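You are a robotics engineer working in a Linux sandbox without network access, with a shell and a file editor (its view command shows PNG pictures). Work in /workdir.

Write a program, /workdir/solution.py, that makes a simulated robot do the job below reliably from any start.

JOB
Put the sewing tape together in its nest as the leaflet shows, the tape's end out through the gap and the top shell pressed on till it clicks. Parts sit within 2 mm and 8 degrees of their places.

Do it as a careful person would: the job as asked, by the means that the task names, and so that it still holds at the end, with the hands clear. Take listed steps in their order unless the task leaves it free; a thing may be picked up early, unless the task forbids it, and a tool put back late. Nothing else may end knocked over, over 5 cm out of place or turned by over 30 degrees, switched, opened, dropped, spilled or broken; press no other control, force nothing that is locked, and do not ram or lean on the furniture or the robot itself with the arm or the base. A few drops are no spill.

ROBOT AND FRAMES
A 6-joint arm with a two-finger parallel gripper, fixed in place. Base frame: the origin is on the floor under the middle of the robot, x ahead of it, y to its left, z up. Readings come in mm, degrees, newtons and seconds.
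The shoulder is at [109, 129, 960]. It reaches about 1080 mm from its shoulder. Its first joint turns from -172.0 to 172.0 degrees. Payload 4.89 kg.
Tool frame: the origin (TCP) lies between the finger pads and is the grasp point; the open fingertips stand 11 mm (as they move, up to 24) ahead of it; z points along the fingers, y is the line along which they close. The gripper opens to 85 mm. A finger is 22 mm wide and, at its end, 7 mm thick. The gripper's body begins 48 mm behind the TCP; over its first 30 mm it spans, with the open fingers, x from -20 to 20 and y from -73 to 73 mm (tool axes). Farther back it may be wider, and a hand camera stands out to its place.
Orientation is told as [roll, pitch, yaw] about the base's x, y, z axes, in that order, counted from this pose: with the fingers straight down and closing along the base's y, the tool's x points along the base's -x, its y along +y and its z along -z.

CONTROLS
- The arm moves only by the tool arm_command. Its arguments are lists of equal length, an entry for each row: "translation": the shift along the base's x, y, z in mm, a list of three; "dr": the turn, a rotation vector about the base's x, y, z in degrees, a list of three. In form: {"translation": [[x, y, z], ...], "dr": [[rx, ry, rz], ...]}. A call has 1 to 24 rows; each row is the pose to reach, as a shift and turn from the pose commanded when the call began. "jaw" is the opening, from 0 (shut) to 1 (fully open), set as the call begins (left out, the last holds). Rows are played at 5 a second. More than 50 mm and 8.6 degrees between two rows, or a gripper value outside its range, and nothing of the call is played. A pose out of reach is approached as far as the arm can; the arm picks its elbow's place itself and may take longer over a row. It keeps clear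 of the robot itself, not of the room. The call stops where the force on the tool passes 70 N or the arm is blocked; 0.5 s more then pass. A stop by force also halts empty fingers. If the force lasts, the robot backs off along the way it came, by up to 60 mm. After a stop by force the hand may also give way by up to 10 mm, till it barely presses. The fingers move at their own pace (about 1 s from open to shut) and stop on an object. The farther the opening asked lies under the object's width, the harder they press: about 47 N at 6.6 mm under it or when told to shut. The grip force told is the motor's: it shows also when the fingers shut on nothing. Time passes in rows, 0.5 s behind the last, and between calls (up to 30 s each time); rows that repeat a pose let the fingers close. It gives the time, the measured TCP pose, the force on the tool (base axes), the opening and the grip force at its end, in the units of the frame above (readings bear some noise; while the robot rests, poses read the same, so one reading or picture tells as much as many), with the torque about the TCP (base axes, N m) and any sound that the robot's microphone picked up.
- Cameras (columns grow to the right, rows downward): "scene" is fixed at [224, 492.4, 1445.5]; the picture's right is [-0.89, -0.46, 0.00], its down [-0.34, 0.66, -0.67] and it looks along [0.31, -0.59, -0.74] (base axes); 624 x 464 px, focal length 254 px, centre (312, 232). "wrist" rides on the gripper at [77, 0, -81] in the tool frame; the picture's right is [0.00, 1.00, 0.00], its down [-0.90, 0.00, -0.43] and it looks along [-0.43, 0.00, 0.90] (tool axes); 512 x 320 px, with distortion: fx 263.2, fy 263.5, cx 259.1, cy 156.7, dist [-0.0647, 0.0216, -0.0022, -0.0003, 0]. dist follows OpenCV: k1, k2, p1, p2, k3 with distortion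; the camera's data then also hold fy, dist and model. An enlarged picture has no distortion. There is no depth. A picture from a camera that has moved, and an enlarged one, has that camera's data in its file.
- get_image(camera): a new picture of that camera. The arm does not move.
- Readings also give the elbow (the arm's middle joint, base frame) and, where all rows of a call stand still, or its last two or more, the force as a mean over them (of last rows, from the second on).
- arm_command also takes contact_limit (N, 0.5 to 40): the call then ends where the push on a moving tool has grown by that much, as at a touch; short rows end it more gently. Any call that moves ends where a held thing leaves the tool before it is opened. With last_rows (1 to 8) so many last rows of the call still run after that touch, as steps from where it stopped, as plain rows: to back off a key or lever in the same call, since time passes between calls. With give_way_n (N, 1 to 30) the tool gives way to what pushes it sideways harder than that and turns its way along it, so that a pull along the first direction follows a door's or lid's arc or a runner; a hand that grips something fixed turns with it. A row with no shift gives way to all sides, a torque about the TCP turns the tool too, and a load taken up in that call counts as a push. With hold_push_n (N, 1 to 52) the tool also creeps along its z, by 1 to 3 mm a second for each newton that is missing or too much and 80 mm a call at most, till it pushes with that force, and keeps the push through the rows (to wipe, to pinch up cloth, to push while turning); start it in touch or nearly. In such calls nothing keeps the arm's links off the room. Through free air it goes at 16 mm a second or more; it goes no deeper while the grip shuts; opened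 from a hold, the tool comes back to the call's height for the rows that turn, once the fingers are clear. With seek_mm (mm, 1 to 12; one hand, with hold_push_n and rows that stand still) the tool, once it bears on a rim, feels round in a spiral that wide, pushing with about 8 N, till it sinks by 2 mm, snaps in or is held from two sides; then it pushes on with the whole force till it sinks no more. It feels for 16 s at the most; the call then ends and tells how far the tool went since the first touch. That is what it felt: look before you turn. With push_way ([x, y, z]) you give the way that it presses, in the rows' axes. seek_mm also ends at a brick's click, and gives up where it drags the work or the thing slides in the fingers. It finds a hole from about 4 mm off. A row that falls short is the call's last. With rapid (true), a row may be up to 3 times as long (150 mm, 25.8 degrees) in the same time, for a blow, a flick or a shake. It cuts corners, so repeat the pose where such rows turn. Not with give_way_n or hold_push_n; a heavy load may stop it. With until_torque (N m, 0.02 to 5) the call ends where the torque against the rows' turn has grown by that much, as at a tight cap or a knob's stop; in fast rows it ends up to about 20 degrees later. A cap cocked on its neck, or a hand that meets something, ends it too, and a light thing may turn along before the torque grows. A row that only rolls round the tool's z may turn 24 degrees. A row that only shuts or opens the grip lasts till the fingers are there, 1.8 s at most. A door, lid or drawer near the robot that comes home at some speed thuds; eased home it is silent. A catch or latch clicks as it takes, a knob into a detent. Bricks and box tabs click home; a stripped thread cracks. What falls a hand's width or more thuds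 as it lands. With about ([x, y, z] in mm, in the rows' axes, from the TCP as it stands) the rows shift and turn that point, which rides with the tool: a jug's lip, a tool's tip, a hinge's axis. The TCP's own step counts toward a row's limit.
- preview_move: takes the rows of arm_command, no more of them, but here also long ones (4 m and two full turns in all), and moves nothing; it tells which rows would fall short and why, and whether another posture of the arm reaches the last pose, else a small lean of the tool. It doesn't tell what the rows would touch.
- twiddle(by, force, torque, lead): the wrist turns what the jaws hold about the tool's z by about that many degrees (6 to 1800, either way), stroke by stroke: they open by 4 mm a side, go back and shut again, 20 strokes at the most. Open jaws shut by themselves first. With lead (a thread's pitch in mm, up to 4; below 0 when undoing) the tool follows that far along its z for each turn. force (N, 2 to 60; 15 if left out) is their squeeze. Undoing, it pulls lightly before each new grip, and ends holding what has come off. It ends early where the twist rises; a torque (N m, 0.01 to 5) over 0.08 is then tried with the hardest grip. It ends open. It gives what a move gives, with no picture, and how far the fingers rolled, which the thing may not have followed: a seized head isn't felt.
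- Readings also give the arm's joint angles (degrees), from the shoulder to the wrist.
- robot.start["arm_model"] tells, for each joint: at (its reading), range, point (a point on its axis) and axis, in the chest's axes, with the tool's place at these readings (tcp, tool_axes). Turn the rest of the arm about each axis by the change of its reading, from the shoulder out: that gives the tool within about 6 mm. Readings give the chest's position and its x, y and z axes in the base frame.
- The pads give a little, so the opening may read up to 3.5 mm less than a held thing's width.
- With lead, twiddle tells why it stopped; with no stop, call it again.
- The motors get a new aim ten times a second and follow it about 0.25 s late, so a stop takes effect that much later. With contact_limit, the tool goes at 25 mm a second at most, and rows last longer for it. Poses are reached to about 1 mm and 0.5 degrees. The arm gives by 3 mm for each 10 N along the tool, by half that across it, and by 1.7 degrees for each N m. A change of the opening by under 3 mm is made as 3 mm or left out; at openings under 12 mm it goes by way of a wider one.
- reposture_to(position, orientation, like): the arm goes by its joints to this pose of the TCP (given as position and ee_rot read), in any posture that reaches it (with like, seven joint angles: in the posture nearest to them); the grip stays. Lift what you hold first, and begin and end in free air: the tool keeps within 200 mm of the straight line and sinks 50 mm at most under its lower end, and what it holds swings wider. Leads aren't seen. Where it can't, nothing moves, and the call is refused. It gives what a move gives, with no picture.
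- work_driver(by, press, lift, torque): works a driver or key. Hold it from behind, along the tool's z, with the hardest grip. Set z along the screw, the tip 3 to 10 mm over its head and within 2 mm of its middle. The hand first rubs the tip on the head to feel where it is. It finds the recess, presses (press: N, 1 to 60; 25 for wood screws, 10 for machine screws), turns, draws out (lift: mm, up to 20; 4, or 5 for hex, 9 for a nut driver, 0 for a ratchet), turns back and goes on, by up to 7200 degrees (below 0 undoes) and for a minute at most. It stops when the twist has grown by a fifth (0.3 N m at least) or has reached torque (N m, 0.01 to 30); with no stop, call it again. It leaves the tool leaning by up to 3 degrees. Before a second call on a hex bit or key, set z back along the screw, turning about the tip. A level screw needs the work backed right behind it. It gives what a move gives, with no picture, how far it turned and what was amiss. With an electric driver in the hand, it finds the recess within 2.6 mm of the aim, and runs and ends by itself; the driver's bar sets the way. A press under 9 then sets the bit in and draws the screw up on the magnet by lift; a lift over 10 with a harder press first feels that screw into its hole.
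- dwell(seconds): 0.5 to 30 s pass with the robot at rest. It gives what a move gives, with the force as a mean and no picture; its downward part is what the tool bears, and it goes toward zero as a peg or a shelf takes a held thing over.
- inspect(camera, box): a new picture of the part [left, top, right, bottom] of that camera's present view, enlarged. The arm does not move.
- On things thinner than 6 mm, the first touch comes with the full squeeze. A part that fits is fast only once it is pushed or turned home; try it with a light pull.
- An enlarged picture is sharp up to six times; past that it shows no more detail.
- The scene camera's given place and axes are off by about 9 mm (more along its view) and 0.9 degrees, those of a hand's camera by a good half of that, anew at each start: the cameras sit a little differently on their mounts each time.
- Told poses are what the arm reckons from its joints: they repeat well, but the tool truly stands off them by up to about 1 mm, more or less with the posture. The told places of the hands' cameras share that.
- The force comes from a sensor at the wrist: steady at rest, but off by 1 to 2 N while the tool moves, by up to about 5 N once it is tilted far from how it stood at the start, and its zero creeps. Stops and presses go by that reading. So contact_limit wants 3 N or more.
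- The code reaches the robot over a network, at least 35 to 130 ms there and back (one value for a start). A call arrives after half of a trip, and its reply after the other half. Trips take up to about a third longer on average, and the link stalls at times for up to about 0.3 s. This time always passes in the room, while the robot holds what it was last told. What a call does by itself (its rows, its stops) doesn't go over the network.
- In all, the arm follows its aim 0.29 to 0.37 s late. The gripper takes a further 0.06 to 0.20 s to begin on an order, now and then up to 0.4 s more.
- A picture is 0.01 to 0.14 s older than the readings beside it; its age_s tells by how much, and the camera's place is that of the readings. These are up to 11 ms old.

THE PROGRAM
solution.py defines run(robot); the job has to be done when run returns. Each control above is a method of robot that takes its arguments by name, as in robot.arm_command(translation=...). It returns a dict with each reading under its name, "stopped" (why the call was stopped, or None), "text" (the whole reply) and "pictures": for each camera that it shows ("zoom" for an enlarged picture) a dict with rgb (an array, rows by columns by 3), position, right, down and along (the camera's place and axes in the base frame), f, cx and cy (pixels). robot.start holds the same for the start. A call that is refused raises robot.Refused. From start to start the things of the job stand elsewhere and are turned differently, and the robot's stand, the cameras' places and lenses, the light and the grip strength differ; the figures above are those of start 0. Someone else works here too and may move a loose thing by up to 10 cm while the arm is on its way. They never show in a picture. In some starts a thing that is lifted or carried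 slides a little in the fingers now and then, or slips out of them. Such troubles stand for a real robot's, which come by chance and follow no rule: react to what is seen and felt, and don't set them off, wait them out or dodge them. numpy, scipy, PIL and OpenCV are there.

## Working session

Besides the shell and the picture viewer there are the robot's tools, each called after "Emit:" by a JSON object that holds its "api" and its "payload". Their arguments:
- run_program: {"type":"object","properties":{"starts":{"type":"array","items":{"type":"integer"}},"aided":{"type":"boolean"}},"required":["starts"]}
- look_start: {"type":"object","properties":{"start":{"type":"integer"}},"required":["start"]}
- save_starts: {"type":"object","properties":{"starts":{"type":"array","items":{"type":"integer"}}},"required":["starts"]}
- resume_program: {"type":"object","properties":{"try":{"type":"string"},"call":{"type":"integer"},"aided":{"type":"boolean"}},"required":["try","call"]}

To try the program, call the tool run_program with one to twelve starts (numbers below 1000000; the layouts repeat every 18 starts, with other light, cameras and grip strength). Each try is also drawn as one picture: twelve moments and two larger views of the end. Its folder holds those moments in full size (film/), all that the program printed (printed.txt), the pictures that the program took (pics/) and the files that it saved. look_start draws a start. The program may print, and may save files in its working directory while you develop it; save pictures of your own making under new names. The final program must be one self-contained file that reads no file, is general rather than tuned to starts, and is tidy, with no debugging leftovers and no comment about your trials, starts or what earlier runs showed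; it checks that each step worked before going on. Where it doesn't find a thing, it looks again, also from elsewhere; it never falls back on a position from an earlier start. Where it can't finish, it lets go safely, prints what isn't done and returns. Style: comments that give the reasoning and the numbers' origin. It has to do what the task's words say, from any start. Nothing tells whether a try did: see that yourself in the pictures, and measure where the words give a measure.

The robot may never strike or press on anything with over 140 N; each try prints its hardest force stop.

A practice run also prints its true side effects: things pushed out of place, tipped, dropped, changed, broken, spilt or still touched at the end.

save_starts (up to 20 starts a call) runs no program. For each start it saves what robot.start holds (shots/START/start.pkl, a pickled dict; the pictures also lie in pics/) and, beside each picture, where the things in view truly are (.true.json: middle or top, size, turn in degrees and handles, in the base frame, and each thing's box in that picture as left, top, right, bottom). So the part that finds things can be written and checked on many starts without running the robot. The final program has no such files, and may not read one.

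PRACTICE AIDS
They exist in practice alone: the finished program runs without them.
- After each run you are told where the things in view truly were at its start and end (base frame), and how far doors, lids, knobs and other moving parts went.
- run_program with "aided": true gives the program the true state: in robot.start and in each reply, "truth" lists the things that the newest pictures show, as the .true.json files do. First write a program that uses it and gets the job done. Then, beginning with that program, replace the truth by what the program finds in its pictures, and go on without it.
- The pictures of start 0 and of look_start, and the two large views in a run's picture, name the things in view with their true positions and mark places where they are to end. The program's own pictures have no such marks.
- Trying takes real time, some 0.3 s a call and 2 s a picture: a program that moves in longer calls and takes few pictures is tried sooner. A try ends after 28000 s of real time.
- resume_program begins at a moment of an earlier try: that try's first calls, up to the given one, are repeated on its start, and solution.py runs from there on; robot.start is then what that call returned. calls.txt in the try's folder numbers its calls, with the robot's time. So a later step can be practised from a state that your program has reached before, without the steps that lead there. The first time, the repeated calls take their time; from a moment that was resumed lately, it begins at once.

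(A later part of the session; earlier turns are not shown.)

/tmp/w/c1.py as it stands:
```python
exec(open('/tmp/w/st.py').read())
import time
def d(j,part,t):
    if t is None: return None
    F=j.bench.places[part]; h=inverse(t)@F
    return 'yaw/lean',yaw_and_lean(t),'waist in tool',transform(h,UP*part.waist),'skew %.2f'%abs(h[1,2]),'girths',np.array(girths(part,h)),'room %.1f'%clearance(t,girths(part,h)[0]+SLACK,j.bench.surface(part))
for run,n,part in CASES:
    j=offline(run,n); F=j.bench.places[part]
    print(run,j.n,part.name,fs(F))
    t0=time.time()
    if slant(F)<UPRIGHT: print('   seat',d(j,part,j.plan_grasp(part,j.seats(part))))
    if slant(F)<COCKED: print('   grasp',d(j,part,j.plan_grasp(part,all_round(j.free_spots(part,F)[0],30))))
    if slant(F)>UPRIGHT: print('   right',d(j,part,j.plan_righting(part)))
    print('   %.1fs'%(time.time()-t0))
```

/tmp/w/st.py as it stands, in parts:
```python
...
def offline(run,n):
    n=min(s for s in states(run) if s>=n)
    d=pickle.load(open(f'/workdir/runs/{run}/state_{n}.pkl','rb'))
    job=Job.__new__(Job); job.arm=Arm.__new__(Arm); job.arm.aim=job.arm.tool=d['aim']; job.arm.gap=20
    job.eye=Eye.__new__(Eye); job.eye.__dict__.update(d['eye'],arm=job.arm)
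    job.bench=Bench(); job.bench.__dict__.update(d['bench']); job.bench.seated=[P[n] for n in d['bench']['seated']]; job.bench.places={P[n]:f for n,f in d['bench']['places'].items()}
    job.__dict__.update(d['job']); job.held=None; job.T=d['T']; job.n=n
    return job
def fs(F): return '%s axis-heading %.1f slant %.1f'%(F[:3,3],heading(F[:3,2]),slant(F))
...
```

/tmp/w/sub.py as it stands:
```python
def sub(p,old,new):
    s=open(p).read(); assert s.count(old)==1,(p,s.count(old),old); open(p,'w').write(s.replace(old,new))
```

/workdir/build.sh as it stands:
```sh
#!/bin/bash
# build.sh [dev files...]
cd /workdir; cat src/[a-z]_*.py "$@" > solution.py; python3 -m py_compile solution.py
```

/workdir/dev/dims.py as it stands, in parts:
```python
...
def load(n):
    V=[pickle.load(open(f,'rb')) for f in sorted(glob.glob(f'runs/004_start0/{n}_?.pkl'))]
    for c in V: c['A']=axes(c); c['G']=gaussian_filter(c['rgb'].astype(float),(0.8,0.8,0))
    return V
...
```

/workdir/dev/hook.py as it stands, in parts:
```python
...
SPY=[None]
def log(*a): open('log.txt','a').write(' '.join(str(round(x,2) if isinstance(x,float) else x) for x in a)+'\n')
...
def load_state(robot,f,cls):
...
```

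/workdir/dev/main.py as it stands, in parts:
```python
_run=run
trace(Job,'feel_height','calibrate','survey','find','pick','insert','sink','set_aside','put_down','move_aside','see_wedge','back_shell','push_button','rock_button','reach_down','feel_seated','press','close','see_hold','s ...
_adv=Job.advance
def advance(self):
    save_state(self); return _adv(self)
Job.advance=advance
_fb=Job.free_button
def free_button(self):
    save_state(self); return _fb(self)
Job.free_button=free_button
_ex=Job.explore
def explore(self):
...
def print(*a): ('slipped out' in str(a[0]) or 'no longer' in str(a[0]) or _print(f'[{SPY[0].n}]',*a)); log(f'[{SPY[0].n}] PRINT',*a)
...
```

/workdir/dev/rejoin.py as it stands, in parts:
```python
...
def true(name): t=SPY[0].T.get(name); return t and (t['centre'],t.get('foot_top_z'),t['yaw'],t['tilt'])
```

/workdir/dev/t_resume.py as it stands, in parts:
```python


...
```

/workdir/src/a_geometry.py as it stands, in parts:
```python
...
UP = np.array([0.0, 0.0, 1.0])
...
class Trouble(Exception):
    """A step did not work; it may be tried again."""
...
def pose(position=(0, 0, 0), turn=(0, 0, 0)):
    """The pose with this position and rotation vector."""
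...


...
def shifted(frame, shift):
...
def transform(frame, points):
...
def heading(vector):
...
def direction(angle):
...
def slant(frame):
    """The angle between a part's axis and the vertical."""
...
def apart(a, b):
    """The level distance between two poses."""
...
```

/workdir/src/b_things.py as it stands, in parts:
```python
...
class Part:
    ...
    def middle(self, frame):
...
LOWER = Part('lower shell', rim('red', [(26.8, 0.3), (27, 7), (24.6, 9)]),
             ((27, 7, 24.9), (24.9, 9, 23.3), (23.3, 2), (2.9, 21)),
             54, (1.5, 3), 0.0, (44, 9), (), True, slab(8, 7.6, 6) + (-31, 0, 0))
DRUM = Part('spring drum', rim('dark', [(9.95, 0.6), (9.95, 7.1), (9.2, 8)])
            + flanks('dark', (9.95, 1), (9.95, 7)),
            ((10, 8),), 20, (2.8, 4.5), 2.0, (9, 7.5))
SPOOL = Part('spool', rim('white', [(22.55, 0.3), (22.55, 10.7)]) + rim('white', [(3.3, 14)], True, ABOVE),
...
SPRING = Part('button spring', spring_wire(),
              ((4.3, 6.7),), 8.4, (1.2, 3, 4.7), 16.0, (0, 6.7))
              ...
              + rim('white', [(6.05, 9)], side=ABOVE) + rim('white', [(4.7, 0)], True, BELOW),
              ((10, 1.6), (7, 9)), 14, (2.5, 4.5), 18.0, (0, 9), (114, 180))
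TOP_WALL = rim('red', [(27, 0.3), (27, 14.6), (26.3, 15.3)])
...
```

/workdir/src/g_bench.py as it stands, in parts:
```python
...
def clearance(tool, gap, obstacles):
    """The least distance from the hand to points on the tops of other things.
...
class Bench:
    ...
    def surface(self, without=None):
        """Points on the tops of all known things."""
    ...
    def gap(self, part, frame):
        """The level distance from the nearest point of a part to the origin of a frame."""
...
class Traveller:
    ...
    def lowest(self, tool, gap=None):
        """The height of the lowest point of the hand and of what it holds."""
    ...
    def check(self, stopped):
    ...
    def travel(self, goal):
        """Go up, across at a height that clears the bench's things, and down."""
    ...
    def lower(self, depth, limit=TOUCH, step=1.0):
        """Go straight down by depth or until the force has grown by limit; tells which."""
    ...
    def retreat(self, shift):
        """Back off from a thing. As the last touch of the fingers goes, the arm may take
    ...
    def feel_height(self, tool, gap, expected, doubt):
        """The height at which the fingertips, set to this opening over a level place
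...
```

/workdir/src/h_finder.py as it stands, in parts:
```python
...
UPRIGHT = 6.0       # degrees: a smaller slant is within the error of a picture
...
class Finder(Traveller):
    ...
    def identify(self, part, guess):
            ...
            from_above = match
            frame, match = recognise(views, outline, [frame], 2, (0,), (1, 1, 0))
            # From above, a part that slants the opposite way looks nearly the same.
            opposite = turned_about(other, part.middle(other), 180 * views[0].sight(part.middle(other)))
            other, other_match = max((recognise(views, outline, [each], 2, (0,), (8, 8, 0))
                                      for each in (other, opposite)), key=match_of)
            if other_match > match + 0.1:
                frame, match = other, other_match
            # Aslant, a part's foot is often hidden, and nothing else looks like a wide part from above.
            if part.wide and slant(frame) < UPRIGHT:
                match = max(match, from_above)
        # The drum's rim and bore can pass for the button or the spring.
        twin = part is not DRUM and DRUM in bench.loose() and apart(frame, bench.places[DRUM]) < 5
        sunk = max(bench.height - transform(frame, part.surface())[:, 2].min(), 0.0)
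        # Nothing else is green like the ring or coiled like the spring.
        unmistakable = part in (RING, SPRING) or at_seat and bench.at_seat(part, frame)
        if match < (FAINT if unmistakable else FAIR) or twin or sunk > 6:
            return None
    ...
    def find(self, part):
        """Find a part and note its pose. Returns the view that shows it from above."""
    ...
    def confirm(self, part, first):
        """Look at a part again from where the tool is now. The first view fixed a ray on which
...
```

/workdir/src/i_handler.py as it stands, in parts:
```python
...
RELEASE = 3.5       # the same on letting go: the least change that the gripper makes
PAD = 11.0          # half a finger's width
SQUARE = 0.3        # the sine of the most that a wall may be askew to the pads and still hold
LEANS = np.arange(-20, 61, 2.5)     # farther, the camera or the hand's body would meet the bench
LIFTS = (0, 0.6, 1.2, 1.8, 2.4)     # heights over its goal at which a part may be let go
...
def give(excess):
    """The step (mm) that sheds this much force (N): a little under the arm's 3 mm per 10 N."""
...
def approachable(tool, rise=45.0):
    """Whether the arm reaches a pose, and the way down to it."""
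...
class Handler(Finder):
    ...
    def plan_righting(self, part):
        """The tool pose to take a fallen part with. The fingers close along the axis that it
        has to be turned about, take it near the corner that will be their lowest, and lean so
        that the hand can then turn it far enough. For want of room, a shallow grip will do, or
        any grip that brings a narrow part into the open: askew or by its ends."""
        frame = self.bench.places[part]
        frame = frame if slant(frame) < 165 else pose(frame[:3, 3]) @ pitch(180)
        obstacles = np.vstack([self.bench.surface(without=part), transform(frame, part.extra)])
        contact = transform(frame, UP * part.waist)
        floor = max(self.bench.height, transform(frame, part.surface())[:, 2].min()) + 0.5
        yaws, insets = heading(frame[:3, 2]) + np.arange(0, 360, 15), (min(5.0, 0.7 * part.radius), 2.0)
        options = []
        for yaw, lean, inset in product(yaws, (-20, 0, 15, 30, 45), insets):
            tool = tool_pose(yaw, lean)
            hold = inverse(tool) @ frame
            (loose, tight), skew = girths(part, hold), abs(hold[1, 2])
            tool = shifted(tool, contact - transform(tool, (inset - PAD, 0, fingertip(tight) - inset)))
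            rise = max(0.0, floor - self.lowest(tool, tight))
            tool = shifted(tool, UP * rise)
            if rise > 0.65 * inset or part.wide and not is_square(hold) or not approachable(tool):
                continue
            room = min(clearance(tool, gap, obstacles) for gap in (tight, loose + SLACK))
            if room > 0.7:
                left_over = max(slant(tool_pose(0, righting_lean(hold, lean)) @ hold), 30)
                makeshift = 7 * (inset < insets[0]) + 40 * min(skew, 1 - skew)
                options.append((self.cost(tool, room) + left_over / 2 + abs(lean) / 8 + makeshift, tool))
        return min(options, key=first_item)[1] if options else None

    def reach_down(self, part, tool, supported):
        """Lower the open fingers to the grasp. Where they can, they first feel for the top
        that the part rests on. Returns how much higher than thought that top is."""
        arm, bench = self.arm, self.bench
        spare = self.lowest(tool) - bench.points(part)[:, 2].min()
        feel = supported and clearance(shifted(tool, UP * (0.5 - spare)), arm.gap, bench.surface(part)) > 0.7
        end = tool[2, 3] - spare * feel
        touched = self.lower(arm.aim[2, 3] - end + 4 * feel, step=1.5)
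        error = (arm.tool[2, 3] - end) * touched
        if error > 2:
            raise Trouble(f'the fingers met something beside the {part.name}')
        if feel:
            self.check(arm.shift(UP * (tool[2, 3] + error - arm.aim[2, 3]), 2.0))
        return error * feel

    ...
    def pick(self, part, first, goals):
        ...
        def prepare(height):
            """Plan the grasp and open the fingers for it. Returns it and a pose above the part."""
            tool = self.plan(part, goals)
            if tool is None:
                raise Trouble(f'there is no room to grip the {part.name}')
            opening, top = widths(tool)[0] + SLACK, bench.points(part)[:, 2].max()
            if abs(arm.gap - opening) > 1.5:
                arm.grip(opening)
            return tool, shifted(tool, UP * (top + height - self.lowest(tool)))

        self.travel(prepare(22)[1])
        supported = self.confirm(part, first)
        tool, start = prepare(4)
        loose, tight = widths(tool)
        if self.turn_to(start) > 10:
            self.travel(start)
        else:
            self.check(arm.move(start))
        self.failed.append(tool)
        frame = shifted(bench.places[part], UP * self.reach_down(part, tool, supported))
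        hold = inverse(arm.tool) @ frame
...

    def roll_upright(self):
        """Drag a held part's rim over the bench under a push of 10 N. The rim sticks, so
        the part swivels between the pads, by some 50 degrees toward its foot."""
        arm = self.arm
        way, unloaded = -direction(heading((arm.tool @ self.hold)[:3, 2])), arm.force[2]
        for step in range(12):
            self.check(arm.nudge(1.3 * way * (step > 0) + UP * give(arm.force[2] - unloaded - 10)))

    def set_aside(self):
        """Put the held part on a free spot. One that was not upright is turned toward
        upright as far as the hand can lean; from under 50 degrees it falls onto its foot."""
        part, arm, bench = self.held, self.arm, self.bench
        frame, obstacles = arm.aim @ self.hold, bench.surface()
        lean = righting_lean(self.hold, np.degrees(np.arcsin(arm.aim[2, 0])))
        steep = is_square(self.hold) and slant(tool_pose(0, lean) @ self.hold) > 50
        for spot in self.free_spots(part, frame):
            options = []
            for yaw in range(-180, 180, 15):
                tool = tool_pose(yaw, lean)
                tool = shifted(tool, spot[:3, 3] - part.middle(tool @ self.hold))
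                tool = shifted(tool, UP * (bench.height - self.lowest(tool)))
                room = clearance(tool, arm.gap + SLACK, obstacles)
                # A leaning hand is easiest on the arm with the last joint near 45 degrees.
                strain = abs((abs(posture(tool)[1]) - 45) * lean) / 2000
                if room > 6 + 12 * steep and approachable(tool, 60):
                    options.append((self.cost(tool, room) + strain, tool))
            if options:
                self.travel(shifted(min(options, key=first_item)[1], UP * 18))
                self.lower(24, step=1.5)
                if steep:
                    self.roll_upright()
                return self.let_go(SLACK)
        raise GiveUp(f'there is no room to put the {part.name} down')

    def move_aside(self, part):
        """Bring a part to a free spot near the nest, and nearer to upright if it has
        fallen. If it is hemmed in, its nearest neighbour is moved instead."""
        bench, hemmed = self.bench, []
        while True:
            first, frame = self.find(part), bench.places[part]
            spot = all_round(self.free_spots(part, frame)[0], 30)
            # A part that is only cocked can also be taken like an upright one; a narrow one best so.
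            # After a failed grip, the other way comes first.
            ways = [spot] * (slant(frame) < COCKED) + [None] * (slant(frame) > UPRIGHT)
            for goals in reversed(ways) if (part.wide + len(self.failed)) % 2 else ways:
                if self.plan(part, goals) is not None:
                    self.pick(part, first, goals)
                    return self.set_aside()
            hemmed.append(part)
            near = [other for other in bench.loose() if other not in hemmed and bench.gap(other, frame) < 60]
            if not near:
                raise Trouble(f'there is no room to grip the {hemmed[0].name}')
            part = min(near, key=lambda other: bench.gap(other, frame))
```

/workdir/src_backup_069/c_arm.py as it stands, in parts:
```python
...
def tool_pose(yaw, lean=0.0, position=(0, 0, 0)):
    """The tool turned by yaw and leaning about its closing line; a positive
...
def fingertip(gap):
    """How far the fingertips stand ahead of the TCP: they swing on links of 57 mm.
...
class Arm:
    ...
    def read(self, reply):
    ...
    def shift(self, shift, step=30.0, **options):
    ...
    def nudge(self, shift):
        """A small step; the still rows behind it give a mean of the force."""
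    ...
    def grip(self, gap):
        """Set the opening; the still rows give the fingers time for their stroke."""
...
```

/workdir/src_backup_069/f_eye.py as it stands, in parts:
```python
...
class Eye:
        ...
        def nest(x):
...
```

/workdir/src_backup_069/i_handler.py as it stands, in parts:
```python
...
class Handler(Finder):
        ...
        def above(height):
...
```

```bash
cd /workdir && cat > /tmp/w/lg.sh <<'EOF'
#!/bin/bash
# lg.sh run from to [exclude-regex]
awk -v a=$2 -v b=$3 '{ if (match($0,/^ *\[?[0-9]+/)) { s=substr($0,RSTART,RLENGTH); gsub(/[^0-9]/,"",s); n=s+0 } if (n>=a && n<=b) print }' /workdir/runs/$1/log.txt | grep -v -E "${4:-^   state}" | sed -E "s/(button spring|spring drum|rewind button|brake ring)//; s/\('\| true',/T/; s/'contact_limit'/cl/; s/^ +//; s/ t=[0-9.]+//; s/stopped in row/stop/; s/the force on the tool changed b/touch/" | cut -c1-140
EOF
chmod +x /tmp/w/lg.sh; /tmp/w/lg.sh 075_start132 134 141 'rows='; echo; /tmp/w/lg.sh 077_start117 620 642 'rec[0-9]'; grep -E "passed|70 N|over" runs/077_start117/log.txt | cut -c1-200 | head -3
```

```text
[134] #36 rec1  [753.32 282.67 739.38] yaw -0.0 slant 0.9 match 0.28 T [754.0, 277.0, 754.0], [740.0, 767.0], -137.0, 90)
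[134] #37 rec1  [756.6  274.23 752.78] yaw 72.7 slant 87.8 match 0.71 T [754.0, 277.0, 754.0], [740.0, 767.0], -137.0, 90)
[134] #38 rec1  [751.43 279.57 752.55] yaw 7.5 slant 81.9 match 0.66 T [754.0, 277.0, 754.0], [740.0, 767.0], -137.0, 90)
[134] > move_aside 
[134] > find 
[137] #39 rec1  [750.7  279.27 753.82] yaw -107.3 slant 0.0 match 0.22 T [754.0, 277.0, 754.0], [740.0, 767.0], -137.0, 90)
[137] #40 rec1  [752.24 279.86 760.16] yaw -0.0 slant 0.0 match 0.29 T [754.0, 277.0, 754.0], [740.0, 767.0], -137.0, 90)
[137] #41 rec72  [756.92 273.71 751.27] yaw -148.8 slant 88.5 match 0.75 T [754.0, 277.0, 754.0], [740.0, 767.0], -137.0, 90)
[141] #42 rec1  [750.91 279.51 753.05] yaw 0.0 slant 0.2 match 0.18 T [754.0, 277.0, 754.0], [740.0, 767.0], -137.0, 90)
[141] #43 rec1  [757.33 274.08 751.62] yaw -138.3 slant 88.9 match 0.78 T [754.0, 277.0, 754.0], [740.0, 767.0], -137.0, 90)
[141] #44 rec1  [751.26 279.53 752.85] yaw 31.5 slant 84.9 match 0.75 T [754.0, 277.0, 754.0], [740.0, 767.0], -137.0, 90)
[141] ! move_aside: there is no room to grip the 
[141] PRINT there is no room to grip the ; trying again
state 141
[141] > find 

620 rows=6 {cl: 15} -> [722.3, 232.3, 778.0] [0.2, 0.1, -20.0] F=[-0.2, -0.4, 0.4] gap=3.9 g=1.1 stop 4: the held thing left the tool; th 
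[620] ! pick: the  slipped out of the fingers
[620] PRINT the  slipped out of the fingers; trying again
state 620
[620] > find 
621 rows=6  -> [785.9, 211.7, 791.0] [-0.1, 11.4, -20.0] F=[-0.7, -0.6, 0.9] gap=3.9 g=0.2  
[623] > pick 
624 rows=4 {'jaw': 0.169} -> [785.9, 211.7, 791.0] [-0.1, 11.4, -20.0] F=[-0.7, -0.3, 1.0] gap=14.0 g=0.0  
625 rows=24  -> [721.9, 232.8, 795.9] [0.2, 48.5, 152.7] F=[-0.1, 1.1, -1.4] gap=14.0 g=0.0  
626 rows=3  -> [719.0, 234.2, 795.6] [0.2, 49.9, 160.1] F=[0.3, 1.0, -1.6] gap=14.0 g=0.1  
[626] > confirm 
[628] #205 confirm  [730.12 229.69 744.98] yaw -180.0 slant 0.0 match 0.26 T [730.0, 230.0, 745.0], [742.0, 749.0], -123.0, 0)
[628] #206 confirm  [730.4  229.28 744.75] yaw -180.0 slant 1.9 match 0.58 T [730.0, 230.0, 745.0], [742.0, 749.0], -123.0, 0)
629 rows=10  -> [722.6, 232.0, 780.9] [-0.1, 0.2, 159.9] F=[-0.2, 0.1, 0.6] gap=14.0 g=0.0  
[629] > reach_down 
630 rows=5 {cl: 3.5} -> [722.4, 232.0, 774.1] [-0.1, 0.2, 159.9] F=[0.1, -0.1, 1.2] gap=14.0 g=0.0  
[630] < reach_down 0.0
631 rows=4 {'jaw': 0.052} -> [722.4, 232.0, 774.1] [-0.1, 0.2, 159.9] F=[-0.2, 0.0, 1.1] gap=3.9 g=0.0  
632 rows=4 {'jaw': 0.169} -> [723.3, 232.3, 774.2] [-0.1, 0.2, 159.9] F=[-0.1, -0.3, 1.5] gap=14.0 g=0.0  
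[632] ! pick: the fingers did not close on the 
[632] PRINT the fingers did not close on the ; trying again
state 632
[632] > find 
633 rows=6  -> [673.9, 247.8, 807.1] [0.0, 11.3, 159.9] F=[0.3, 0.0, 0.2] gap=14.0 g=0.1  
[635] > pick 
636 rows=8  -> [718.5, 233.4, 795.2] [0.3, 50.0, 160.2] F=[-0.4, 1.5, -1.6] gap=14.0 g=0.1  
[636] > confirm 
[638] #209 confirm  [729.77 228.88 742.27] yaw 60.0 slant 0.0 match 0.13 T [730.0, 230.0, 745.0], [742.0, 749.0], -123.0, 0)
[638] #210 confirm  [730.22 229.29 742.19] yaw 60.0 slant 0.7 match 0.41 T [730.0, 230.0, 745.0], [742.0, 749.0], -123.0, 0)
[638] < confirm True
639 rows=2  -> [718.6, 233.1, 775.9] [0.3, 50.1, 160.2] F=[-0.3, 1.3, -1.6] gap=14.0 g=0.1  
[639] > reach_down 
640 rows=5 {cl: 3.5} -> [718.3, 233.1, 769.7] [0.3, 50.0, 160.2] F=[-0.5, 1.5, -1.2] gap=14.0 g=0.1  
[640] < reach_down -0.0
641 rows=4 {'jaw': 0.052} -> [717.1, 234.0, 772.0] [0.2, 49.9, 160.2] F=[-5.7, 2.8, 2.5] gap=2.7 g=4.7 stop 2: the force on the tool passed 
642 rows=4 {'jaw': 0.169} -> [717.6, 233.9, 771.5] [0.2, 49.9, 160.1] F=[-0.3, 1.7, -1.6] gap=14.0 g=0.1  
[642] ! pick: the fingers did not close on the 
[642] PRINT the fingers did not close on the ; trying again
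state 642
[642] > find top shell
      641 t=1173.0 rows=4 {'jaw': 0.052} -> [717.1, 234.0, 772.0] [0.2, 49.9, 160.2] F=[-5.7, 2.8, 2.5] gap=2.7 g=4.7 stopped in row 2: the force on the tool passed its 
```

```bash
cd /workdir && /tmp/w/lg.sh 077_start117 615 619 'rec[0-9]|> '; /tmp/w/lg.sh 077_start117 654 668 'rec[0-9]|> |PRINT|state|!' | grep -E "confirm|0.052"; /tmp/w/lg.sh 077_start117 669 722 'rec[0-9]|> |PRINT|state' | grep -E "0.052|cl: 15|!"; cat > /tmp/w/c5.py <<'EOF'
exec(open('/tmp/w/st.py').read())
j=offline('075_start132',141); part=DRUM; F=j.bench.places[part]; print(fs(F),j.bench.nest[:3,3],fs(j.bench.places[LOWER]))
obs=j.bench.surface(part); c=transform(F,UP*4)
for yaw in (0,180):
  for lean in (-20,0,15):
    t=tool_pose(heading(F[:3,2])+yaw,lean); t=shifted(t,c-transform(t,(2-PAD,0,fingertip(20)-2))); print(yaw,lean,approachable(t),round(j.lowest(t,20),1),[round(clearance(t,g,obs),1) for g in (20,23,26)])
EOF
python3 /tmp/w/c5.py
```

```text
[616] #201 confirm  [729.48 229.67 743.4 ] yaw 60.0 slant 0.0 match 0.42 T [730.0, 230.0, 745.0], [742.0, 749.0], -128.0, 0)
[616] #202 confirm  [729.5  229.83 743.64] yaw 60.0 slant 1.1 match 0.45 T [730.0, 230.0, 745.0], [742.0, 749.0], -128.0, 0)
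[616] < confirm True
[618] < reach_down 0.0
[654] #217 confirm  [730.6  228.44 744.61] yaw -120.0 slant 0.0 match 0.24 T [731.0, 230.0, 745.0], [742.0, 749.0], -132.0, 0)
[654] #218 confirm  [731.08 228.53 744.48] yaw -120.0 slant 2.3 match 0.61 T [731.0, 230.0, 745.0], [742.0, 749.0], -132.0, 0)
[664] #221 confirm  [730.68 228.31 744.83] yaw 60.0 slant 0.0 match 0.16 T [731.0, 230.0, 745.0], [742.0, 749.0], -132.0, 0)
[664] #222 confirm  [731.11 228.66 744.72] yaw 60.0 slant 2.8 match 0.70 T [731.0, 230.0, 745.0], [742.0, 749.0], -132.0, 0)
[678] ! pick: the  slipped out of the fingers
[691] ! pick: the  slipped out of the fingers
[705] ! confirm: the  is no longer where it was
[705] ! pick: the  is no longer where it was
[711] ! pick: there is no room to grip the 
[722] ! pick: the fingers did not close on the 
[751.71 279.78 751.78] axis-heading -45.4 slant 91.1 [759.6  270.42 741.08] [758.78 270.57 741.08] axis-heading 0.0 slant 0.0
0 -20 True 743.0 [0.0, 0.0, 0.0]
0 0 True 749.7 [0.0, 0.0, 0.0]
0 15 True 749.3 [1.2, 0.8, 0.2]
180 -20 True 743.0 [0.0, 0.0, 0.0]
180 0 True 749.7 [1.0, 0.0, 0.0]
180 15 True 749.3 [2.4, 1.3, 0.0]
```

```bash
cd /workdir && grep -E "^ +(61[89]|67[678]|689|69[01]) t=" runs/077_start117/log.txt | sed "s/'contact_limit'/cl/; s/^ *//" | cut -c1-150; echo; /tmp/w/lg.sh 071_start130 225 250 'rec[0-9]|state' | grep -E -A3 "< reach_down" | head -6; echo;  /tmp/w/lg.sh 076_start115 442 581 'rec[0-9]|state|rows=|> (find|confirm|reach|see|feel|sink)|see_|<' | cut -c1-120 | head -30
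```

```text
618 t=1087.8 rows=4 {cl: 3.5} -> [722.3, 232.4, 770.9] [-0.1, -0.2, -20.0] F=[-0.1, -0.5, 1.0] gap=12.9 g=0.0  
619 t=1090.2 rows=4 {'jaw': 0.052} -> [722.5, 232.4, 772.8] [0.3, 0.0, -20.0] F=[-0.8, -0.4, 5.2] gap=0.0 g=41.4  
676 t=1289.3 rows=5 {cl: 3.5} -> [719.2, 232.5, 770.2] [0.3, 49.9, 160.2] F=[-0.5, 1.0, -1.3] gap=14.0 g=0.2  
677 t=1291.8 rows=4 {'jaw': 0.052} -> [719.6, 232.9, 771.9] [-0.3, 50.3, 159.7] F=[-0.7, 1.7, 3.0] gap=0.0 g=41.9  
678 t=1293.0 rows=6 {cl: 15} -> [719.8, 232.5, 778.8] [-0.2, 50.1, 159.8] F=[0.1, 1.3, -2.1] gap=3.9 g=0.7 stopped in row 4: the held thing left the t
689 t=1334.1 rows=5 {cl: 3.5} -> [719.1, 233.3, 770.2] [0.2, 49.9, 160.0] F=[-0.6, 1.2, -1.4] gap=14.0 g=0.1  
690 t=1336.6 rows=4 {'jaw': 0.052} -> [719.6, 232.8, 772.0] [0.0, 50.1, 159.8] F=[-0.6, 1.9, 3.4] gap=0.0 g=41.7  
691 t=1337.8 rows=6 {cl: 15} -> [719.6, 232.7, 778.3] [0.1, 50.0, 159.9] F=[-0.2, 1.3, -1.6] gap=3.9 g=0.1 stopped in row 4: the held thing left the t

[241] < reach_down 0.0
242 rows=4 {'jaw': 0.369} -> [969.8, 203.2, 756.7] [-0.2, -20.0, 23.5] F=[0.1, -0.5, 0.5] gap=35.6 g=18.0  
243 rows=6 {cl: 15} -> [969.8, 203.1, 771.0] [-0.2, -20.0, 23.5] F=[0.1, 0.0, 0.2] gap=35.6 g=18.2  
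[243] > set_aside

[445] > survey
[474] > move_aside 
[481] > pick 
[486] #148 confirm  [769.73 287.78 737.68] yaw 65.7 slant 90.7 match 0.46 T [773.0, 288.0, 734.0], [730.0, 738.0], -115.
[486] #149 confirm  [769.72 287.85 737.83] yaw 65.8 slant 90.4 match 0.37 T [773.0, 288.0, 734.0], [730.0, 738.0], -115.
[491] > set_aside
[502] > survey
[536] > move_aside 
[543] > pick 
[547] #171 confirm  [758.02 309.02 734.05] yaw -119.0 slant 91.7 match 0.47 T [761.0, 308.0, 734.0], [730.0, 738.0], 104
[547] #172 confirm  [757.95 309.05 733.87] yaw -119.6 slant 90.6 match 0.74 T [761.0, 308.0, 734.0], [730.0, 738.0], 104
[552] > set_aside
[560] > pick 
[563] #175 confirm  [679.76 291.38 729.74] yaw -120.0 slant 0.0 match 0.76 T [680.0, 291.0, 733.0], [730.0, 737.0], 90.0
[563] #176 confirm  [679.68 291.33 729.68] yaw -120.0 slant 0.3 match 0.89 T [680.0, 291.0, 733.0], [730.0, 737.0], 90.0
[568] > insert 
[581] PRINT done
```

```bash
cd /workdir && cat > /tmp/w/t117.py <<'EOF'


def run(robot):
    job=load_state(robot,'/workdir/runs/069_start117/state_610.pkl',Job); arm=job.arm; b=job.bench
    def tr():
        t=SPY[0].T['button spring']; return t['centre'],t['tilt']
    def at(tips,gap,off=7.5):
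        F=b.places[SPRING]; out=heading(F[:3,3]-b.nest[:3,3])
        return tool_pose(out+180,0,np.r_[F[:2,3],b.nest[2,3]+tips+fingertip(gap)]+direction(out)*off)
    for back,sq in ((0.8,1.5),(0.1,1.5),(0.1,4)):
        job.find(SPRING); arm.grip(14.4); job.travel(at(14,14.4)); job.lower(12); z=arm.tool[2,3]
        arm.shift(UP*(z+back-arm.aim[2,3]),2.0); z1=arm.tool[2,3]-fingertip(arm.gap)-b.nest[2,3]
        arm.grip(8.4-sq); print(back,sq,'tips %.1f'%z1,'gap',arm.gap,arm.squeeze,arm.force,tr())
        arm.shift(UP*2,1.0); print('   lifted',arm.gap,arm.squeeze); arm.shift(-UP*1.8,1.0)
        arm.grip(14.4); job.retreat(UP*20)
    job.find(SPRING); arm.grip(0); job.travel(at(14,0)); f0=arm.force[2]; job.lower(12)
    way=direction(heading(b.places[SPRING][:3,3]-b.nest[:3,3]))
    for step in range(12):
        arm.nudge(1.3*way*(step>0)+UP*give(arm.force[2]-f0-5))
    print(arm.force,arm.tool[:3,3]); job.retreat(UP*20); job.find(SPRING); print('dragged',tr())
EOF
./build.sh dev/hook.py dev/main.py /tmp/w/t117.py
```

```text
(no output)
```

Emit:
{"api": "resume_program", "payload": {"try": "069_start117", "call": 610, "aided": true}}

```text
start 117: the program ran to its end; ended at 1330 s after 137 calls; force stops 0; side effects: none; picture: runs/078_start117/film.png
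truly, at the start (base frame, mm): lower tape shell middle [806.0, 97.0, 740.0], turned -140.0 degrees; spring drum middle [847.0, 173.0, 734.0], turned -158.0 degrees; tape spool middle [759.0, 325.0, 737.0], turned 175.0 degrees; brake ring middle [967.0, 306.0, 751.0], turned 18.0 degrees; button spring middle [517.0, 224.0, 733.0], turned -71.0 degrees; rewind button middle [700.0, 345.0, 748.0], turned 62.0 degrees; top tape shell middle [678.0, 335.0, 738.0], turned 24.0 degrees
truly, at the end (base frame, mm): lower tape shell middle [760.0, 223.0, 752.0], turned 0.0 degrees; spring drum middle [760.0, 220.0, 748.0], turned 70.0 degrees; tape spool middle [760.0, 213.0, 751.0], turned 0.0 degrees; brake ring middle [760.0, 220.0, 757.0], turned 16.0 degrees; button spring middle [720.0, 234.0, 745.0], turned -128.0 degrees; rewind button middle [651.0, 157.0, 735.0], turned 50.0 degrees; top tape shell middle [676.0, 222.0, 738.0], turned -2.0 degrees; sewing tape leaflet middle [721.0, 500.0, 863.0], turned 5.0 degrees; small parts board middle [952.0, 272.0, 741.0], turned 19.0 degrees
[618] 0.8 1.5 tips 5.1 gap 7.0 0.7 [-0.6 -0.3  4.5] ([730.0, 230.0, 745.0], 0)
[619]    lifted 7.0 0.2
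[630] 0.1 1.5 tips 4.2 gap 9.0 34.0 [ 0.1 -0.7  1.1] ([731.0, 230.0, 746.0], 0)
[631]    lifted 9.0 34.2
[642] 0.1 4 tips 4.1 gap 9.0 38.4 [ 0.  -0.9  1.2] ([731.0, 230.0, 746.0], 0)
[643]    lifted 9.0 38.5
[664] [ 1.4 -1.5  5.2] [710.1 237.3 772.5]
[747] dragged ([720.0, 234.0, 745.0], 0)
```

```bash
cd /workdir && grep -E "rec[0-9]+ " runs/078_start117/log.txt | awk -F'[][]' '{split($4,a," "); if ((a[1]-720)^2+(a[2]-234)^2<100 && $2>664) print}' | sed -E "s/button spring//; s/\('\| true.*//" | head -20; grep -E "^\[66[5-9]\]" runs/078_start117/log.txt | sed -E "s/button spring//; s/\('\| true.*//" | head
```

```text
[668] #208 rec1  [719.9  233.16 742.88] yaw 0.0 slant 0.1 match 0.63 
[668] #209 rec72  [719.72 233.25 744.58] yaw 75.3 slant 4.6 match 0.66 
[672] #210 rec1  [719.87 233.21 742.49] yaw 60.0 slant 0.8 match 0.27 
[672] #211 rec1  [719.57 233.35 742.01] yaw -164.6 slant 4.1 match 0.24 
[672] #212 rec1  [719.74 233.32 743.45] yaw -164.6 slant 3.3 match 0.23 
[715] #232 rec1  [719.83 233.16 737.43] yaw 60.0 slant 0.2 match 0.24 
[715] #233 rec72  [719.71 233.   743.11] yaw 75.3 slant 6.2 match 0.67 
[719] #234 rec1  [719.72 232.75 742.39] yaw 60.0 slant 1.5 match 0.20 
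[719] #235 rec1  [719.69 232.97 743.93] yaw -164.6 slant 6.7 match 0.16 
[719] #236 rec1  [719.62 232.8  744.94] yaw 75.1 slant 6.3 match 0.20 
[725] #240 rec1  [716.56 239.87 728.68] yaw 0.0 slant 0.0 match 0.01 
[725] #241 rec1  [719.47 232.89 743.7 ] yaw -0.0 slant 0.3 match 0.55 
[725] #242 rec72  [719.52 232.7  742.31] yaw 165.3 slant 3.2 match 0.66 
[729] #243 rec1  [719.46 232.7  741.49] yaw -0.0 slant 1.6 match 0.31 
[729] #244 rec1  [719.44 232.8  743.71] yaw -134.7 slant 3.3 match 0.19 
[729] #245 rec1  [719.44 232.67 742.18] yaw -134.7 slant 3.6 match 0.23 
[747] #262 rec1  [719.47 232.89 742.9 ] yaw 60.0 slant 0.2 match 0.69 
[665] > find 
[668] #207 rec1  [732.94 228.64 744.1 ] yaw 0.0 slant 0.0 match 0.01 
[668] #208 rec1  [719.9  233.16 742.88] yaw 0.0 slant 0.1 match 0.63 
[668] #209 rec72  [719.72 233.25 744.58] yaw 75.3 slant 4.6 match 0.66 
```

```bash
cd /workdir && python3 - <<'EOF'
import glob,re,numpy as np
F=[];T=[]
for f in sorted(glob.glob('runs/0[5-7]*/log.txt')):
    for l in open(f):
        m=re.match(r"\[(\d+)\] #(\d+) rec1 button spring \[(.*?)\] yaw \S+ slant (\S+) match (\S+) \('\| true', \[(.*?)\], .*?\], \S+ (\d+)",l)
        if not m or float(m[4])>3: continue
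        p=np.array(m[3].split(),float); t=np.array(m[6].split(','),float); d=np.hypot(*(p-t)[:2])
        if d>8: F.append((float(m[5]),f[5:-8],m[2],p.round().tolist(),t.tolist()))
        elif int(m[7])==90: T.append(float(m[5]))
F.sort(reverse=True); print(len(F)); [print(x) for x in F[:8]]; print('on its side, fitted upright:',sorted(T)[-6:])
EOF
```

```text
240
(0.23, '068_start108', '152', [704.0, 309.0, 751.0], [741.0, 299.0, 734.0])
(0.13, '073_start134', '91', [806.0, 241.0, 759.0], [845.0, 237.0, 745.0])
(0.1, '072_start134', '197', [817.0, 203.0, 754.0], [811.0, 220.0, 762.0])
(0.1, '072_start134', '122', [795.0, 200.0, 752.0], [811.0, 220.0, 762.0])
(0.08, '060_start77', '22', [771.0, 216.0, 744.0], [714.0, 340.0, 745.0])
(0.07, '076_start115', '134', [783.0, 284.0, 756.0], [773.0, 288.0, 734.0])
(0.06, '072_start134', '194', [797.0, 244.0, 735.0], [811.0, 220.0, 762.0])
(0.06, '068_start113', '22', [767.0, 217.0, 730.0], [714.0, 340.0, 745.0])
on its side, fitted upright: [0.15, 0.15, 0.15, 0.16, 0.16, 0.19]
```

```bash
cd /workdir && python3 - <<'EOF'
import glob,re,numpy as np,collections
R=collections.defaultdict(lambda:([],[]))
for f in sorted(glob.glob('runs/0[5-7]*/log.txt')):
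    prev=None
    for l in open(f):
        m=re.match(r"\[(\d+)\] #(\d+) confirm ([a-z ]+) \[(.*?)\] yaw \S+ slant (\S+) match (\S+) \('\| true', \[(.*?)\]",l)
        if not m: continue
        if prev==m[1]:
            p=np.array(m[4].split(),float); t=np.array(m[7].split(','),float); d=np.hypot(*(p-t)[:2])
            R[m[3]][int(d>16)].append(float(m[6]))
        prev=m[1]
for k,(a,b) in R.items(): print(k,len(a),sorted(a)[:7],'| moved',sorted(b)[-6:])
EOF
```

```text
lower shell 80 [0.43, 0.72, 0.75, 0.76, 0.76, 0.78, 0.78] | moved []
spring drum 87 [0.47, 0.5, 0.57, 0.57, 0.61, 0.61, 0.65] | moved []
spool 81 [0.49, 0.85, 0.88, 0.88, 0.89, 0.89, 0.9] | moved [0.0]
brake ring 105 [0.4, 0.56, 0.59, 0.59, 0.6, 0.61, 0.62] | moved []
button spring 191 [0.13, 0.14, 0.19, 0.23, 0.3, 0.31, 0.33] | moved [0.08]
rewind button 88 [0.63, 0.63, 0.63, 0.65, 0.67, 0.67, 0.67] | moved [0.01, 0.01, 0.08]
top shell 78 [0.32, 0.42, 0.43, 0.44, 0.44, 0.44, 0.44] | moved []
```

```bash
cd /workdir && cat > /tmp/w/e6.py <<'EOF'
exec(open('/tmp/w/sub.py').read())
B='src/b_things.py'; H='src/i_handler.py'; F='src/h_finder.py'
sub(B,"20, (2.8, 4.5), 2.0","20, (2.8, 4.7), 2.0")
sub(B,"14, (2.5, 4.5), 18.0","14, (2.5, 4.7), 18.0")
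sub(F,'''            # Aslant, a part's foot is often hidden, and nothing else looks like a wide part from above.
            if part.wide and slant(frame) < UPRIGHT:''','''            # Aslant, a part's foot is often hidden, and from above these parts cannot be mistaken.
            if (part.wide or part is SPRING) and slant(frame) < UPRIGHT:''')
sub(H,'''        yaws, insets = heading(frame[:3, 2]) + np.arange(0, 360, 15), (min(5.0, 0.7 * part.radius), 2.0)
        options = []
        for yaw, lean, inset in product(yaws, (-20, 0, 15, 30, 45), insets):
''','''        yaws, full = heading(frame[:3, 2]) + np.arange(0, 360, 15), min(5.0, 0.7 * part.radius)
        # How far inside the pad's side and end the part is taken, and what that costs.
        spots = ((full, full, 0), (2.0, 2.5, 7), (2.0, 2.5 - DEEPER, 20))
        options = []
        for yaw, lean, (inset, depth, cost) in product(yaws, (-20, 0, 15, 30, 45), spots):
''')
sub(H,"(inset - PAD, 0, fingertip(tight) - inset)","(inset - PAD, 0, fingertip(tight) - depth)")
sub(H,"if rise > 0.65 * inset or","if rise > 0.65 * depth or")
sub(H,'''                makeshift = 7 * (inset < insets[0]) + 40 * min(skew, 1 - skew)
                options.append((self.cost(tool, room) + left_over / 2 + abs(lean) / 8 + makeshift, tool))
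''','''                cost += self.cost(tool, room) + left_over / 2 + abs(lean) / 8 + 40 * min(skew, 1 - skew)
                options.append((cost, tool))
''')
sub(H,"PAD = 11.0          # half a finger's width\n","PAD = 11.0          # half a finger's width\nDEEPER = 1.3        # how far under a grasp the fingers go on to what stands in their way\n")
sub(H,'''        that the part rests on. Returns how much higher than thought that top is."""
        arm, bench = self.arm, self.bench
        spare = self.lowest(tool) - bench.points(part)[:, 2].min()
        feel = supported and clearance(shifted(tool, UP * (0.5 - spare)), arm.gap, bench.surface(part)) > 0.7
        end = tool[2, 3] - spare * feel
        touched = self.lower(arm.aim[2, 3] - end + 4 * feel, step=1.5)
''','''        that the part rests on. Returns how much higher than thought that top is. Where a thing
        just under them keeps the grip shallow, they go down onto it: under 2.5 mm they ride off."""
        arm, obstacles = self.arm, self.bench.surface(without=part)
        spare = self.lowest(tool) - self.bench.points(part)[:, 2].min()
        feel = supported and clearance(shifted(tool, UP * (0.5 - spare)), arm.gap, obstacles) > 0.7
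        cramped = not part.wide and clearance(shifted(tool, -UP * 2 * DEEPER), arm.gap, obstacles) == 0
        end = tool[2, 3] - spare * feel
        touched = self.lower(arm.aim[2, 3] - end + (4 if feel else DEEPER * cramped), step=1.5)
''')
sub(H,'''        self.travel(prepare(22)[1])
        supported = self.confirm(part, first)
''','''        if not part.wide and sum(apart(tool, bench.places[part]) < 20 for tool in self.failed) > 3:
            self.drag_free(part)
            raise Trouble(f'the {part.name} could not be gripped where it lay')
        tool, start = prepare(22)
        self.travel(start)
        try:
            supported = self.confirm(part, first)
        except Trouble:
            self.failed.append(tool)    # if it is there, it may show better from another side
            raise
''')
s=open(H).read(); a=s.index('    def roll_upright'); b=s.index('    def set_aside')
s=s[:a]+'''    def drag(self, way, push):
        """Draw the hand 14 mm along a level way while it pushes down with this force."""
        unloaded = self.arm.force[2]
        for step in range(12):
            self.check(self.arm.nudge(1.3 * way * (step > 0) + UP * give(self.arm.force[2] - unloaded - push)))

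    def drag_free(self, part):
        """Drag a narrow part that cannot be gripped toward the open, under the shut
        fingertips. They stick to it better than the ground does."""
        def room(way):
            return sum(np.hypot(*(walls - top - way * far).T[:2]).min() for far in (3, 12))

        points, obstacles = self.bench.points(part), self.bench.surface(without=part)
        top = np.r_[part.middle(self.bench.places[part])[:2], points[:, 2].max()]
        walls = obstacles[obstacles[:, 2] > points[:, 2].min() + 3]
        tools = [tool_pose(yaw, 0, top) @ pose((offset, 0, -fingertip(0)))
                 for offset in (0, 7.5) for yaw in range(0, 360, 15)]
        tools = [tool for tool in tools if approachable(tool) and clearance(tool, 0, obstacles) > 0.7]
        self.failed.clear()
        if not tools or not len(walls):
            raise Trouble(f'there is no room to grip the {part.name}')
        self.feel_height(max(tools, key=lambda tool: min(clearance(tool, 0, obstacles), 3)), 0, top[2], 8)
        self.drag(max(direction(np.arange(0, 360, 15)), key=room), 5)
        self.retreat(UP * 15)

'''+s[b:]
open(H,'w').write(s)
sub(H,'''                if steep:
                    self.roll_upright()
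''','''                if steep:   # its rim sticks to the bench, so it swivels some 50 degrees toward its foot
                    self.drag(-direction(heading((arm.tool @ self.hold)[:3, 2])), 10)
''')
sub(H,'''        fallen. If it is hemmed in, its nearest neighbour is moved instead."""
        bench, hemmed = self.bench, []
        while True:
''','''        fallen. If it is hemmed in, its nearest neighbour is moved instead, or else it is dragged."""
        bench, hemmed = self.bench, []
        while part:
''')
sub(H,'''            if not near:
                raise Trouble(f'there is no room to grip the {hemmed[0].name}')
            part = min(near, key=lambda other: bench.gap(other, frame))''','''            part = min(near, key=lambda other: bench.gap(other, frame), default=None)
        if hemmed[0].wide:
            raise Trouble(f'there is no room to grip the {hemmed[0].name}')
        self.drag_free(hemmed[0])''')
EOF
python3 /tmp/w/e6.py; awk 'length>110{print FILENAME": "FNR": "$0}' src/*.py; sed -i "s/'roll_upright')/'drag','drag_free')/" dev/hook.py; sed -i '/072_start134/d' dev/resume_list.txt; python3 /tmp/w/c1.py | grep -E "069|right|s$"; ./build.sh dev/hook.py dev/main.py dev/t_resume.py
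```

```text
src/i_handler.py: 269:             self.check(self.arm.nudge(1.3 * way * (step > 0) + UP * give(self.arm.force[2] - unloaded - push)))
069_start115 497 button spring [776.74 286.04 734.61] axis-heading 153.0 slant 90.7
   right ('yaw/lean', array([-41.96,   0.  ,   0.  ,   0.  ]), 'waist in tool', array([-7.99, -0.  , 21.41]), 'skew 0.26', 'girths', array([10.04,  8.6 ]), 'room 1.0')
   3.1s
069_start117 632 button spring [729.39 229.72 742.46] axis-heading -174.9 slant 0.1
   17.4s
069_start121 622 button spring [629.87 260.29 742.38] axis-heading -21.5 slant 0.0
   13.6s
069_start130 248 brake ring [984.83 209.75 737.07] axis-heading -158.3 slant 31.3
   right ('yaw/lean', array([ 21.67,  -0.  , -20.  ,  -0.  ]), 'waist in tool', array([-9. ,  0. , 20.6]), 'skew 0.00', 'girths', array([35.4, 35.4]), 'room 4.3')
   1.4s
069_start132 141 spring drum [751.3  279.46 752.2 ] axis-heading -46.6 slant 85.9
   right ('yaw/lean', array([133.41,   0.  ,   0.  ,   0.  ]), 'waist in tool', array([-9.  , -0.  , 21.75]), 'skew 0.00', 'girths', array([20., 20.]), 'room 9.5')
   0.8s
069_start134 380 button spring [1076.24  279.25  730.03] axis-heading -156.0 slant 1.0
   1.0s
```

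```bash
cd /workdir && cat > /tmp/w/e7.py <<'EOF'
exec(open('/tmp/w/sub.py').read())
H='src/i_handler.py'
sub(H,'''        unloaded = self.arm.force[2]
        for step in range(12):
            self.check(self.arm.nudge(1.3 * way * (step > 0) + UP * give(self.arm.force[2] - unloaded - push)))
''','''        arm, unloaded = self.arm, self.arm.force[2]
        for step in range(12):
            self.check(arm.nudge(1.3 * way * (step > 0) + UP * give(arm.force[2] - unloaded - push)))
''')
EOF
python3 /tmp/w/e7.py; ./build.sh dev/hook.py dev/main.py dev/t_resume.py
```

```text
(no output)
```

Emit:
{"api": "resume_program", "payload": {"try": "069_start117", "call": 610, "aided": true}}

```text
start 117: the program ran to its end; ended at 1121 s after 24 calls; force stops 0; side effects: none; picture: runs/079_start117/film.png
truly, at the start (base frame, mm): lower tape shell middle [806.0, 97.0, 740.0], turned -140.0 degrees; spring drum middle [847.0, 173.0, 734.0], turned -158.0 degrees; tape spool middle [759.0, 325.0, 737.0], turned 175.0 degrees; brake ring middle [967.0, 306.0, 751.0], turned 18.0 degrees; button spring middle [517.0, 224.0, 733.0], turned -71.0 degrees; rewind button middle [700.0, 345.0, 748.0], turned 62.0 degrees; top tape shell middle [678.0, 335.0, 738.0], turned 24.0 degrees
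truly, at the end (base frame, mm): lower tape shell middle [760.0, 224.0, 752.0], turned 0.0 degrees; spring drum middle [760.0, 220.0, 748.0], turned 70.0 degrees; tape spool middle [760.0, 213.0, 751.0], turned 0.0 degrees; brake ring middle [760.0, 220.0, 757.0], turned 16.0 degrees; button spring middle [761.0, 220.0, 761.0], turned -99.0 degrees; rewind button middle [651.0, 157.0, 735.0], turned 50.0 degrees; top tape shell middle [676.0, 222.0, 738.0], turned -2.0 degrees; small parts board middle [952.0, 272.0, 741.0], turned 19.0 degrees; sewing tape leaflet middle [721.0, 500.0, 863.0], turned 5.0 degrees; press ram middle [1177.0, 277.0, 797.0], turned 0.0 degrees; eyelet die middle [1177.0, 215.0, 754.0], turned 0.0 degrees
[610] from (np.float64(0.45874628209096974), '069_start117/state_610.pkl')
[633] done
```

Emit:
{"api": "resume_program", "payload": {"try": "069_start132", "call": 127, "aided": true}}

```text
start 132: the program ran to its end; ended at 434 s after 118 calls; force stops 0; side effects: none; picture: runs/080_start132/film.png
truly, at the start (base frame, mm): lower tape shell middle [573.0, 120.0, 740.0], turned 97.0 degrees; spring drum middle [593.0, 322.0, 734.0], turned 99.0 degrees; tape spool middle [574.0, 256.0, 737.0], turned 116.0 degrees; brake ring middle [974.0, 332.0, 751.0], turned -12.0 degrees; rewind button middle [869.0, 172.0, 735.0], turned 26.0 degrees; top tape shell middle [762.0, 183.0, 738.0], turned -102.0 degrees; door lever middle [239.0, 772.0, 1021.0], turned to -0.0 degrees (shut 0.0, open 40.0); door middle [-50.0, 772.0, 999.0], turned to 0.0 degrees (shut 0.0, open 100.0)
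truly, at the end (base frame, mm): lower tape shell middle [760.0, 274.0, 752.0], turned 0.0 degrees; spring drum middle [760.0, 271.0, 748.0], turned 29.0 degrees; tape spool middle [574.0, 256.0, 737.0], turned 116.0 degrees; brake ring middle [974.0, 332.0, 751.0], turned -12.0 degrees; button spring middle [675.0, 255.0, 733.0], turned 166.0 degrees; rewind button middle [869.0, 172.0, 735.0], turned 26.0 degrees; top tape shell middle [762.0, 183.0, 738.0], turned -102.0 degrees; small parts board middle [944.0, 310.0, 741.0], turned -12.0 degrees; sewing tape leaflet middle [730.0, 535.0, 863.0], turned -10.0 degrees
truly, parts that move: door lever turns from 0 (shut) to 40 (open) degrees: -0 at the start, -0 to -0 on the way, -0 at the end; door turns from 0 (shut) to 100 (open) degrees: 0 at the start, 0 to 0 on the way, 0 at the end
[127] from (np.float64(0.3935965850461882), '069_start132/state_127.pkl')
[244] done
```

Emit:
{"api": "resume_program", "payload": {"try": "069_start121", "call": 592, "aided": true}}

```text
start 121: the program ran to its end; ended at 1020 s after 26 calls; force stops 0; side effects: none; picture: runs/081_start121/film.png
truly, at the start (base frame, mm): lower tape shell middle [687.0, 371.0, 740.0], turned 32.0 degrees; spring drum middle [813.0, 102.0, 734.0], turned 86.0 degrees; tape spool middle [458.0, 270.0, 737.0], turned -2.0 degrees; rewind button middle [740.0, 158.0, 747.0], turned -96.0 degrees; top tape shell middle [755.0, 170.0, 738.0], turned -56.0 degrees; door lever middle [139.0, 772.0, 1021.0], turned to -0.0 degrees (shut 0.0, open 40.0)
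truly, at the end (base frame, mm): lower tape shell middle [660.0, 273.0, 752.0], turned 0.0 degrees; spring drum middle [660.0, 269.0, 748.0], turned -152.0 degrees; tape spool middle [660.0, 261.0, 751.0], turned -1.0 degrees; brake ring middle [660.0, 269.0, 757.0], turned -73.0 degrees; button spring middle [660.0, 269.0, 761.0], turned -172.0 degrees; rewind button middle [749.0, 182.0, 735.0], turned 129.0 degrees; top tape shell middle [667.0, 192.0, 738.0], turned 176.0 degrees; small parts board middle [835.0, 326.0, 741.0], turned -36.0 degrees; sewing tape leaflet middle [668.0, 549.0, 863.0], turned -7.0 degrees; press ram middle [1077.0, 327.0, 797.0], turned 0.0 degrees
truly, parts that move: door lever turns from 0 (shut) to 40 (open) degrees: -0 at the start, -0 to -0 on the way, -0 at the end
[592] from (np.float64(0.4335929496207867), '069_start121/state_592.pkl')
[617] done
```

```bash
cd /workdir && grep -E "> (drag|set_aside|pick|survey|insert|move_aside)|PRINT" runs/080_start132/log.txt | tr '\n' ' '; echo; cat dev/t_far.py; python3 - <<'EOF'
import glob,json,numpy as np
R=[]
for s in range(18):
    T={}
    for f in glob.glob(f'/workdir/shots/{s}/**/*.true.json',recursive=True):
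        d=json.load(open(f)); d=d if isinstance(d,list) else d.get('things',d)
        for t in d: T[t['name']]=t
    far=[(round(np.hypot(t['centre'][0]-109,t['centre'][1]-129)),n[-6:],t['centre'][:2]) for n,t in T.items() if n in('lower tape shell','spring drum','tape spool','button spring','rewind button','top tape shell','brake ring')]
    R.append((max(far),s))
for r in sorted(R,reverse=True)[:5]: print(r)
EOF
python3 - <<'EOF'
import glob,re,numpy as np
# where the mover put things, from the logs
for f in sorted(glob.glob('/workdir/runs/0[3-6]*/log.txt')):
    last={}; L=open(f).read().split('\n'); held=set()
    for l in L:
        m=re.match(r"\[(\d+)\] > reach_down (.*)",l)
        if m: last.pop(m[2],None); held.add(m[2])
        m=re.match(r"\[(\d+)\] #\d+ (\w+) ([a-z ]+) \[.*true', \[(.*?)\]",l)
        if m and m[3] not in held:
            t=np.array(m[4].split(','),float)
            if m[3] in last and np.hypot(*(t-last[m[3]])[:2])>25 and 'rewind' not in m[3]: print(f[14:-8],m[3][-6:],last[m[3]][:2],t[:2],end=' | ')
            last[m[3]]=t
EOF
```

```text
[127] PRINT from (np.float64(0.3935965850461882), '069_start132/state_127.pkl') [134] > survey [196] > move_aside spring drum [203] > pick spring drum [211] > set_aside [219] > pick spring drum [227] > insert spring drum [244] PRINT done 
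def run(robot):
    y=robot.start['position'][1]
    job=load_state(robot,'/workdir/runs/049_start9/state_365.pkl' if y>100 else '/workdir/runs/046_start8/state_150.pkl',Job)
    out={}
    for d,(a,b) in ((270,(520,730)),(390,(430,900))):
        out[d]=[vdict(v) for v in job.survey(y+40,d,a,b)]
    b=dict(job.bench.__dict__); b['seated']=[p.name for p in b['seated']]; b['places']={p.name:f for p,f in b['places'].items()}
    pickle.dump(dict(views=out,bench=b,T=SPY[0].T),open('far.pkl','wb'))
((889, 'e ring', [996.0, 189.0]), 10)
((889, 'e ring', [974.0, 332.0]), 6)
((885, 'e ring', [992.0, 186.0]), 7)
((876, 'e ring', [967.0, 306.0]), 9)
((865, 'g drum', [962.0, 272.0]), 11)
039_start2  shell [590.  86.] [669.  65.] | 044_start8 g drum [770. 307.] [820. 320.] | 046_start8 g drum [820. 320.] [640.  63.] | 052_start13  shell [687. 371.] [737. 378.] | 060_start70  shell [595. 101.] [670.  74.] | 060_start72 spool [491. 222.] [566. 194.] | 065_start102  shell [716.  76.] [810. 217.] | 067_start96 e ring [942. 319.] [723. 239.] | 067_start96 e ring [723. 239.] [760. 270.] | 067_start96 spring [675. 255.] [733. 230.] | 067_start96  shell [762. 182.] [799. 297.] | 068_start116  shell [710. 267.] [650. 296.] | 069_start119  shell [488.  75.] [515.  33.] | 069_start134 spring [978. 288.] [1076.  279.] | 
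```

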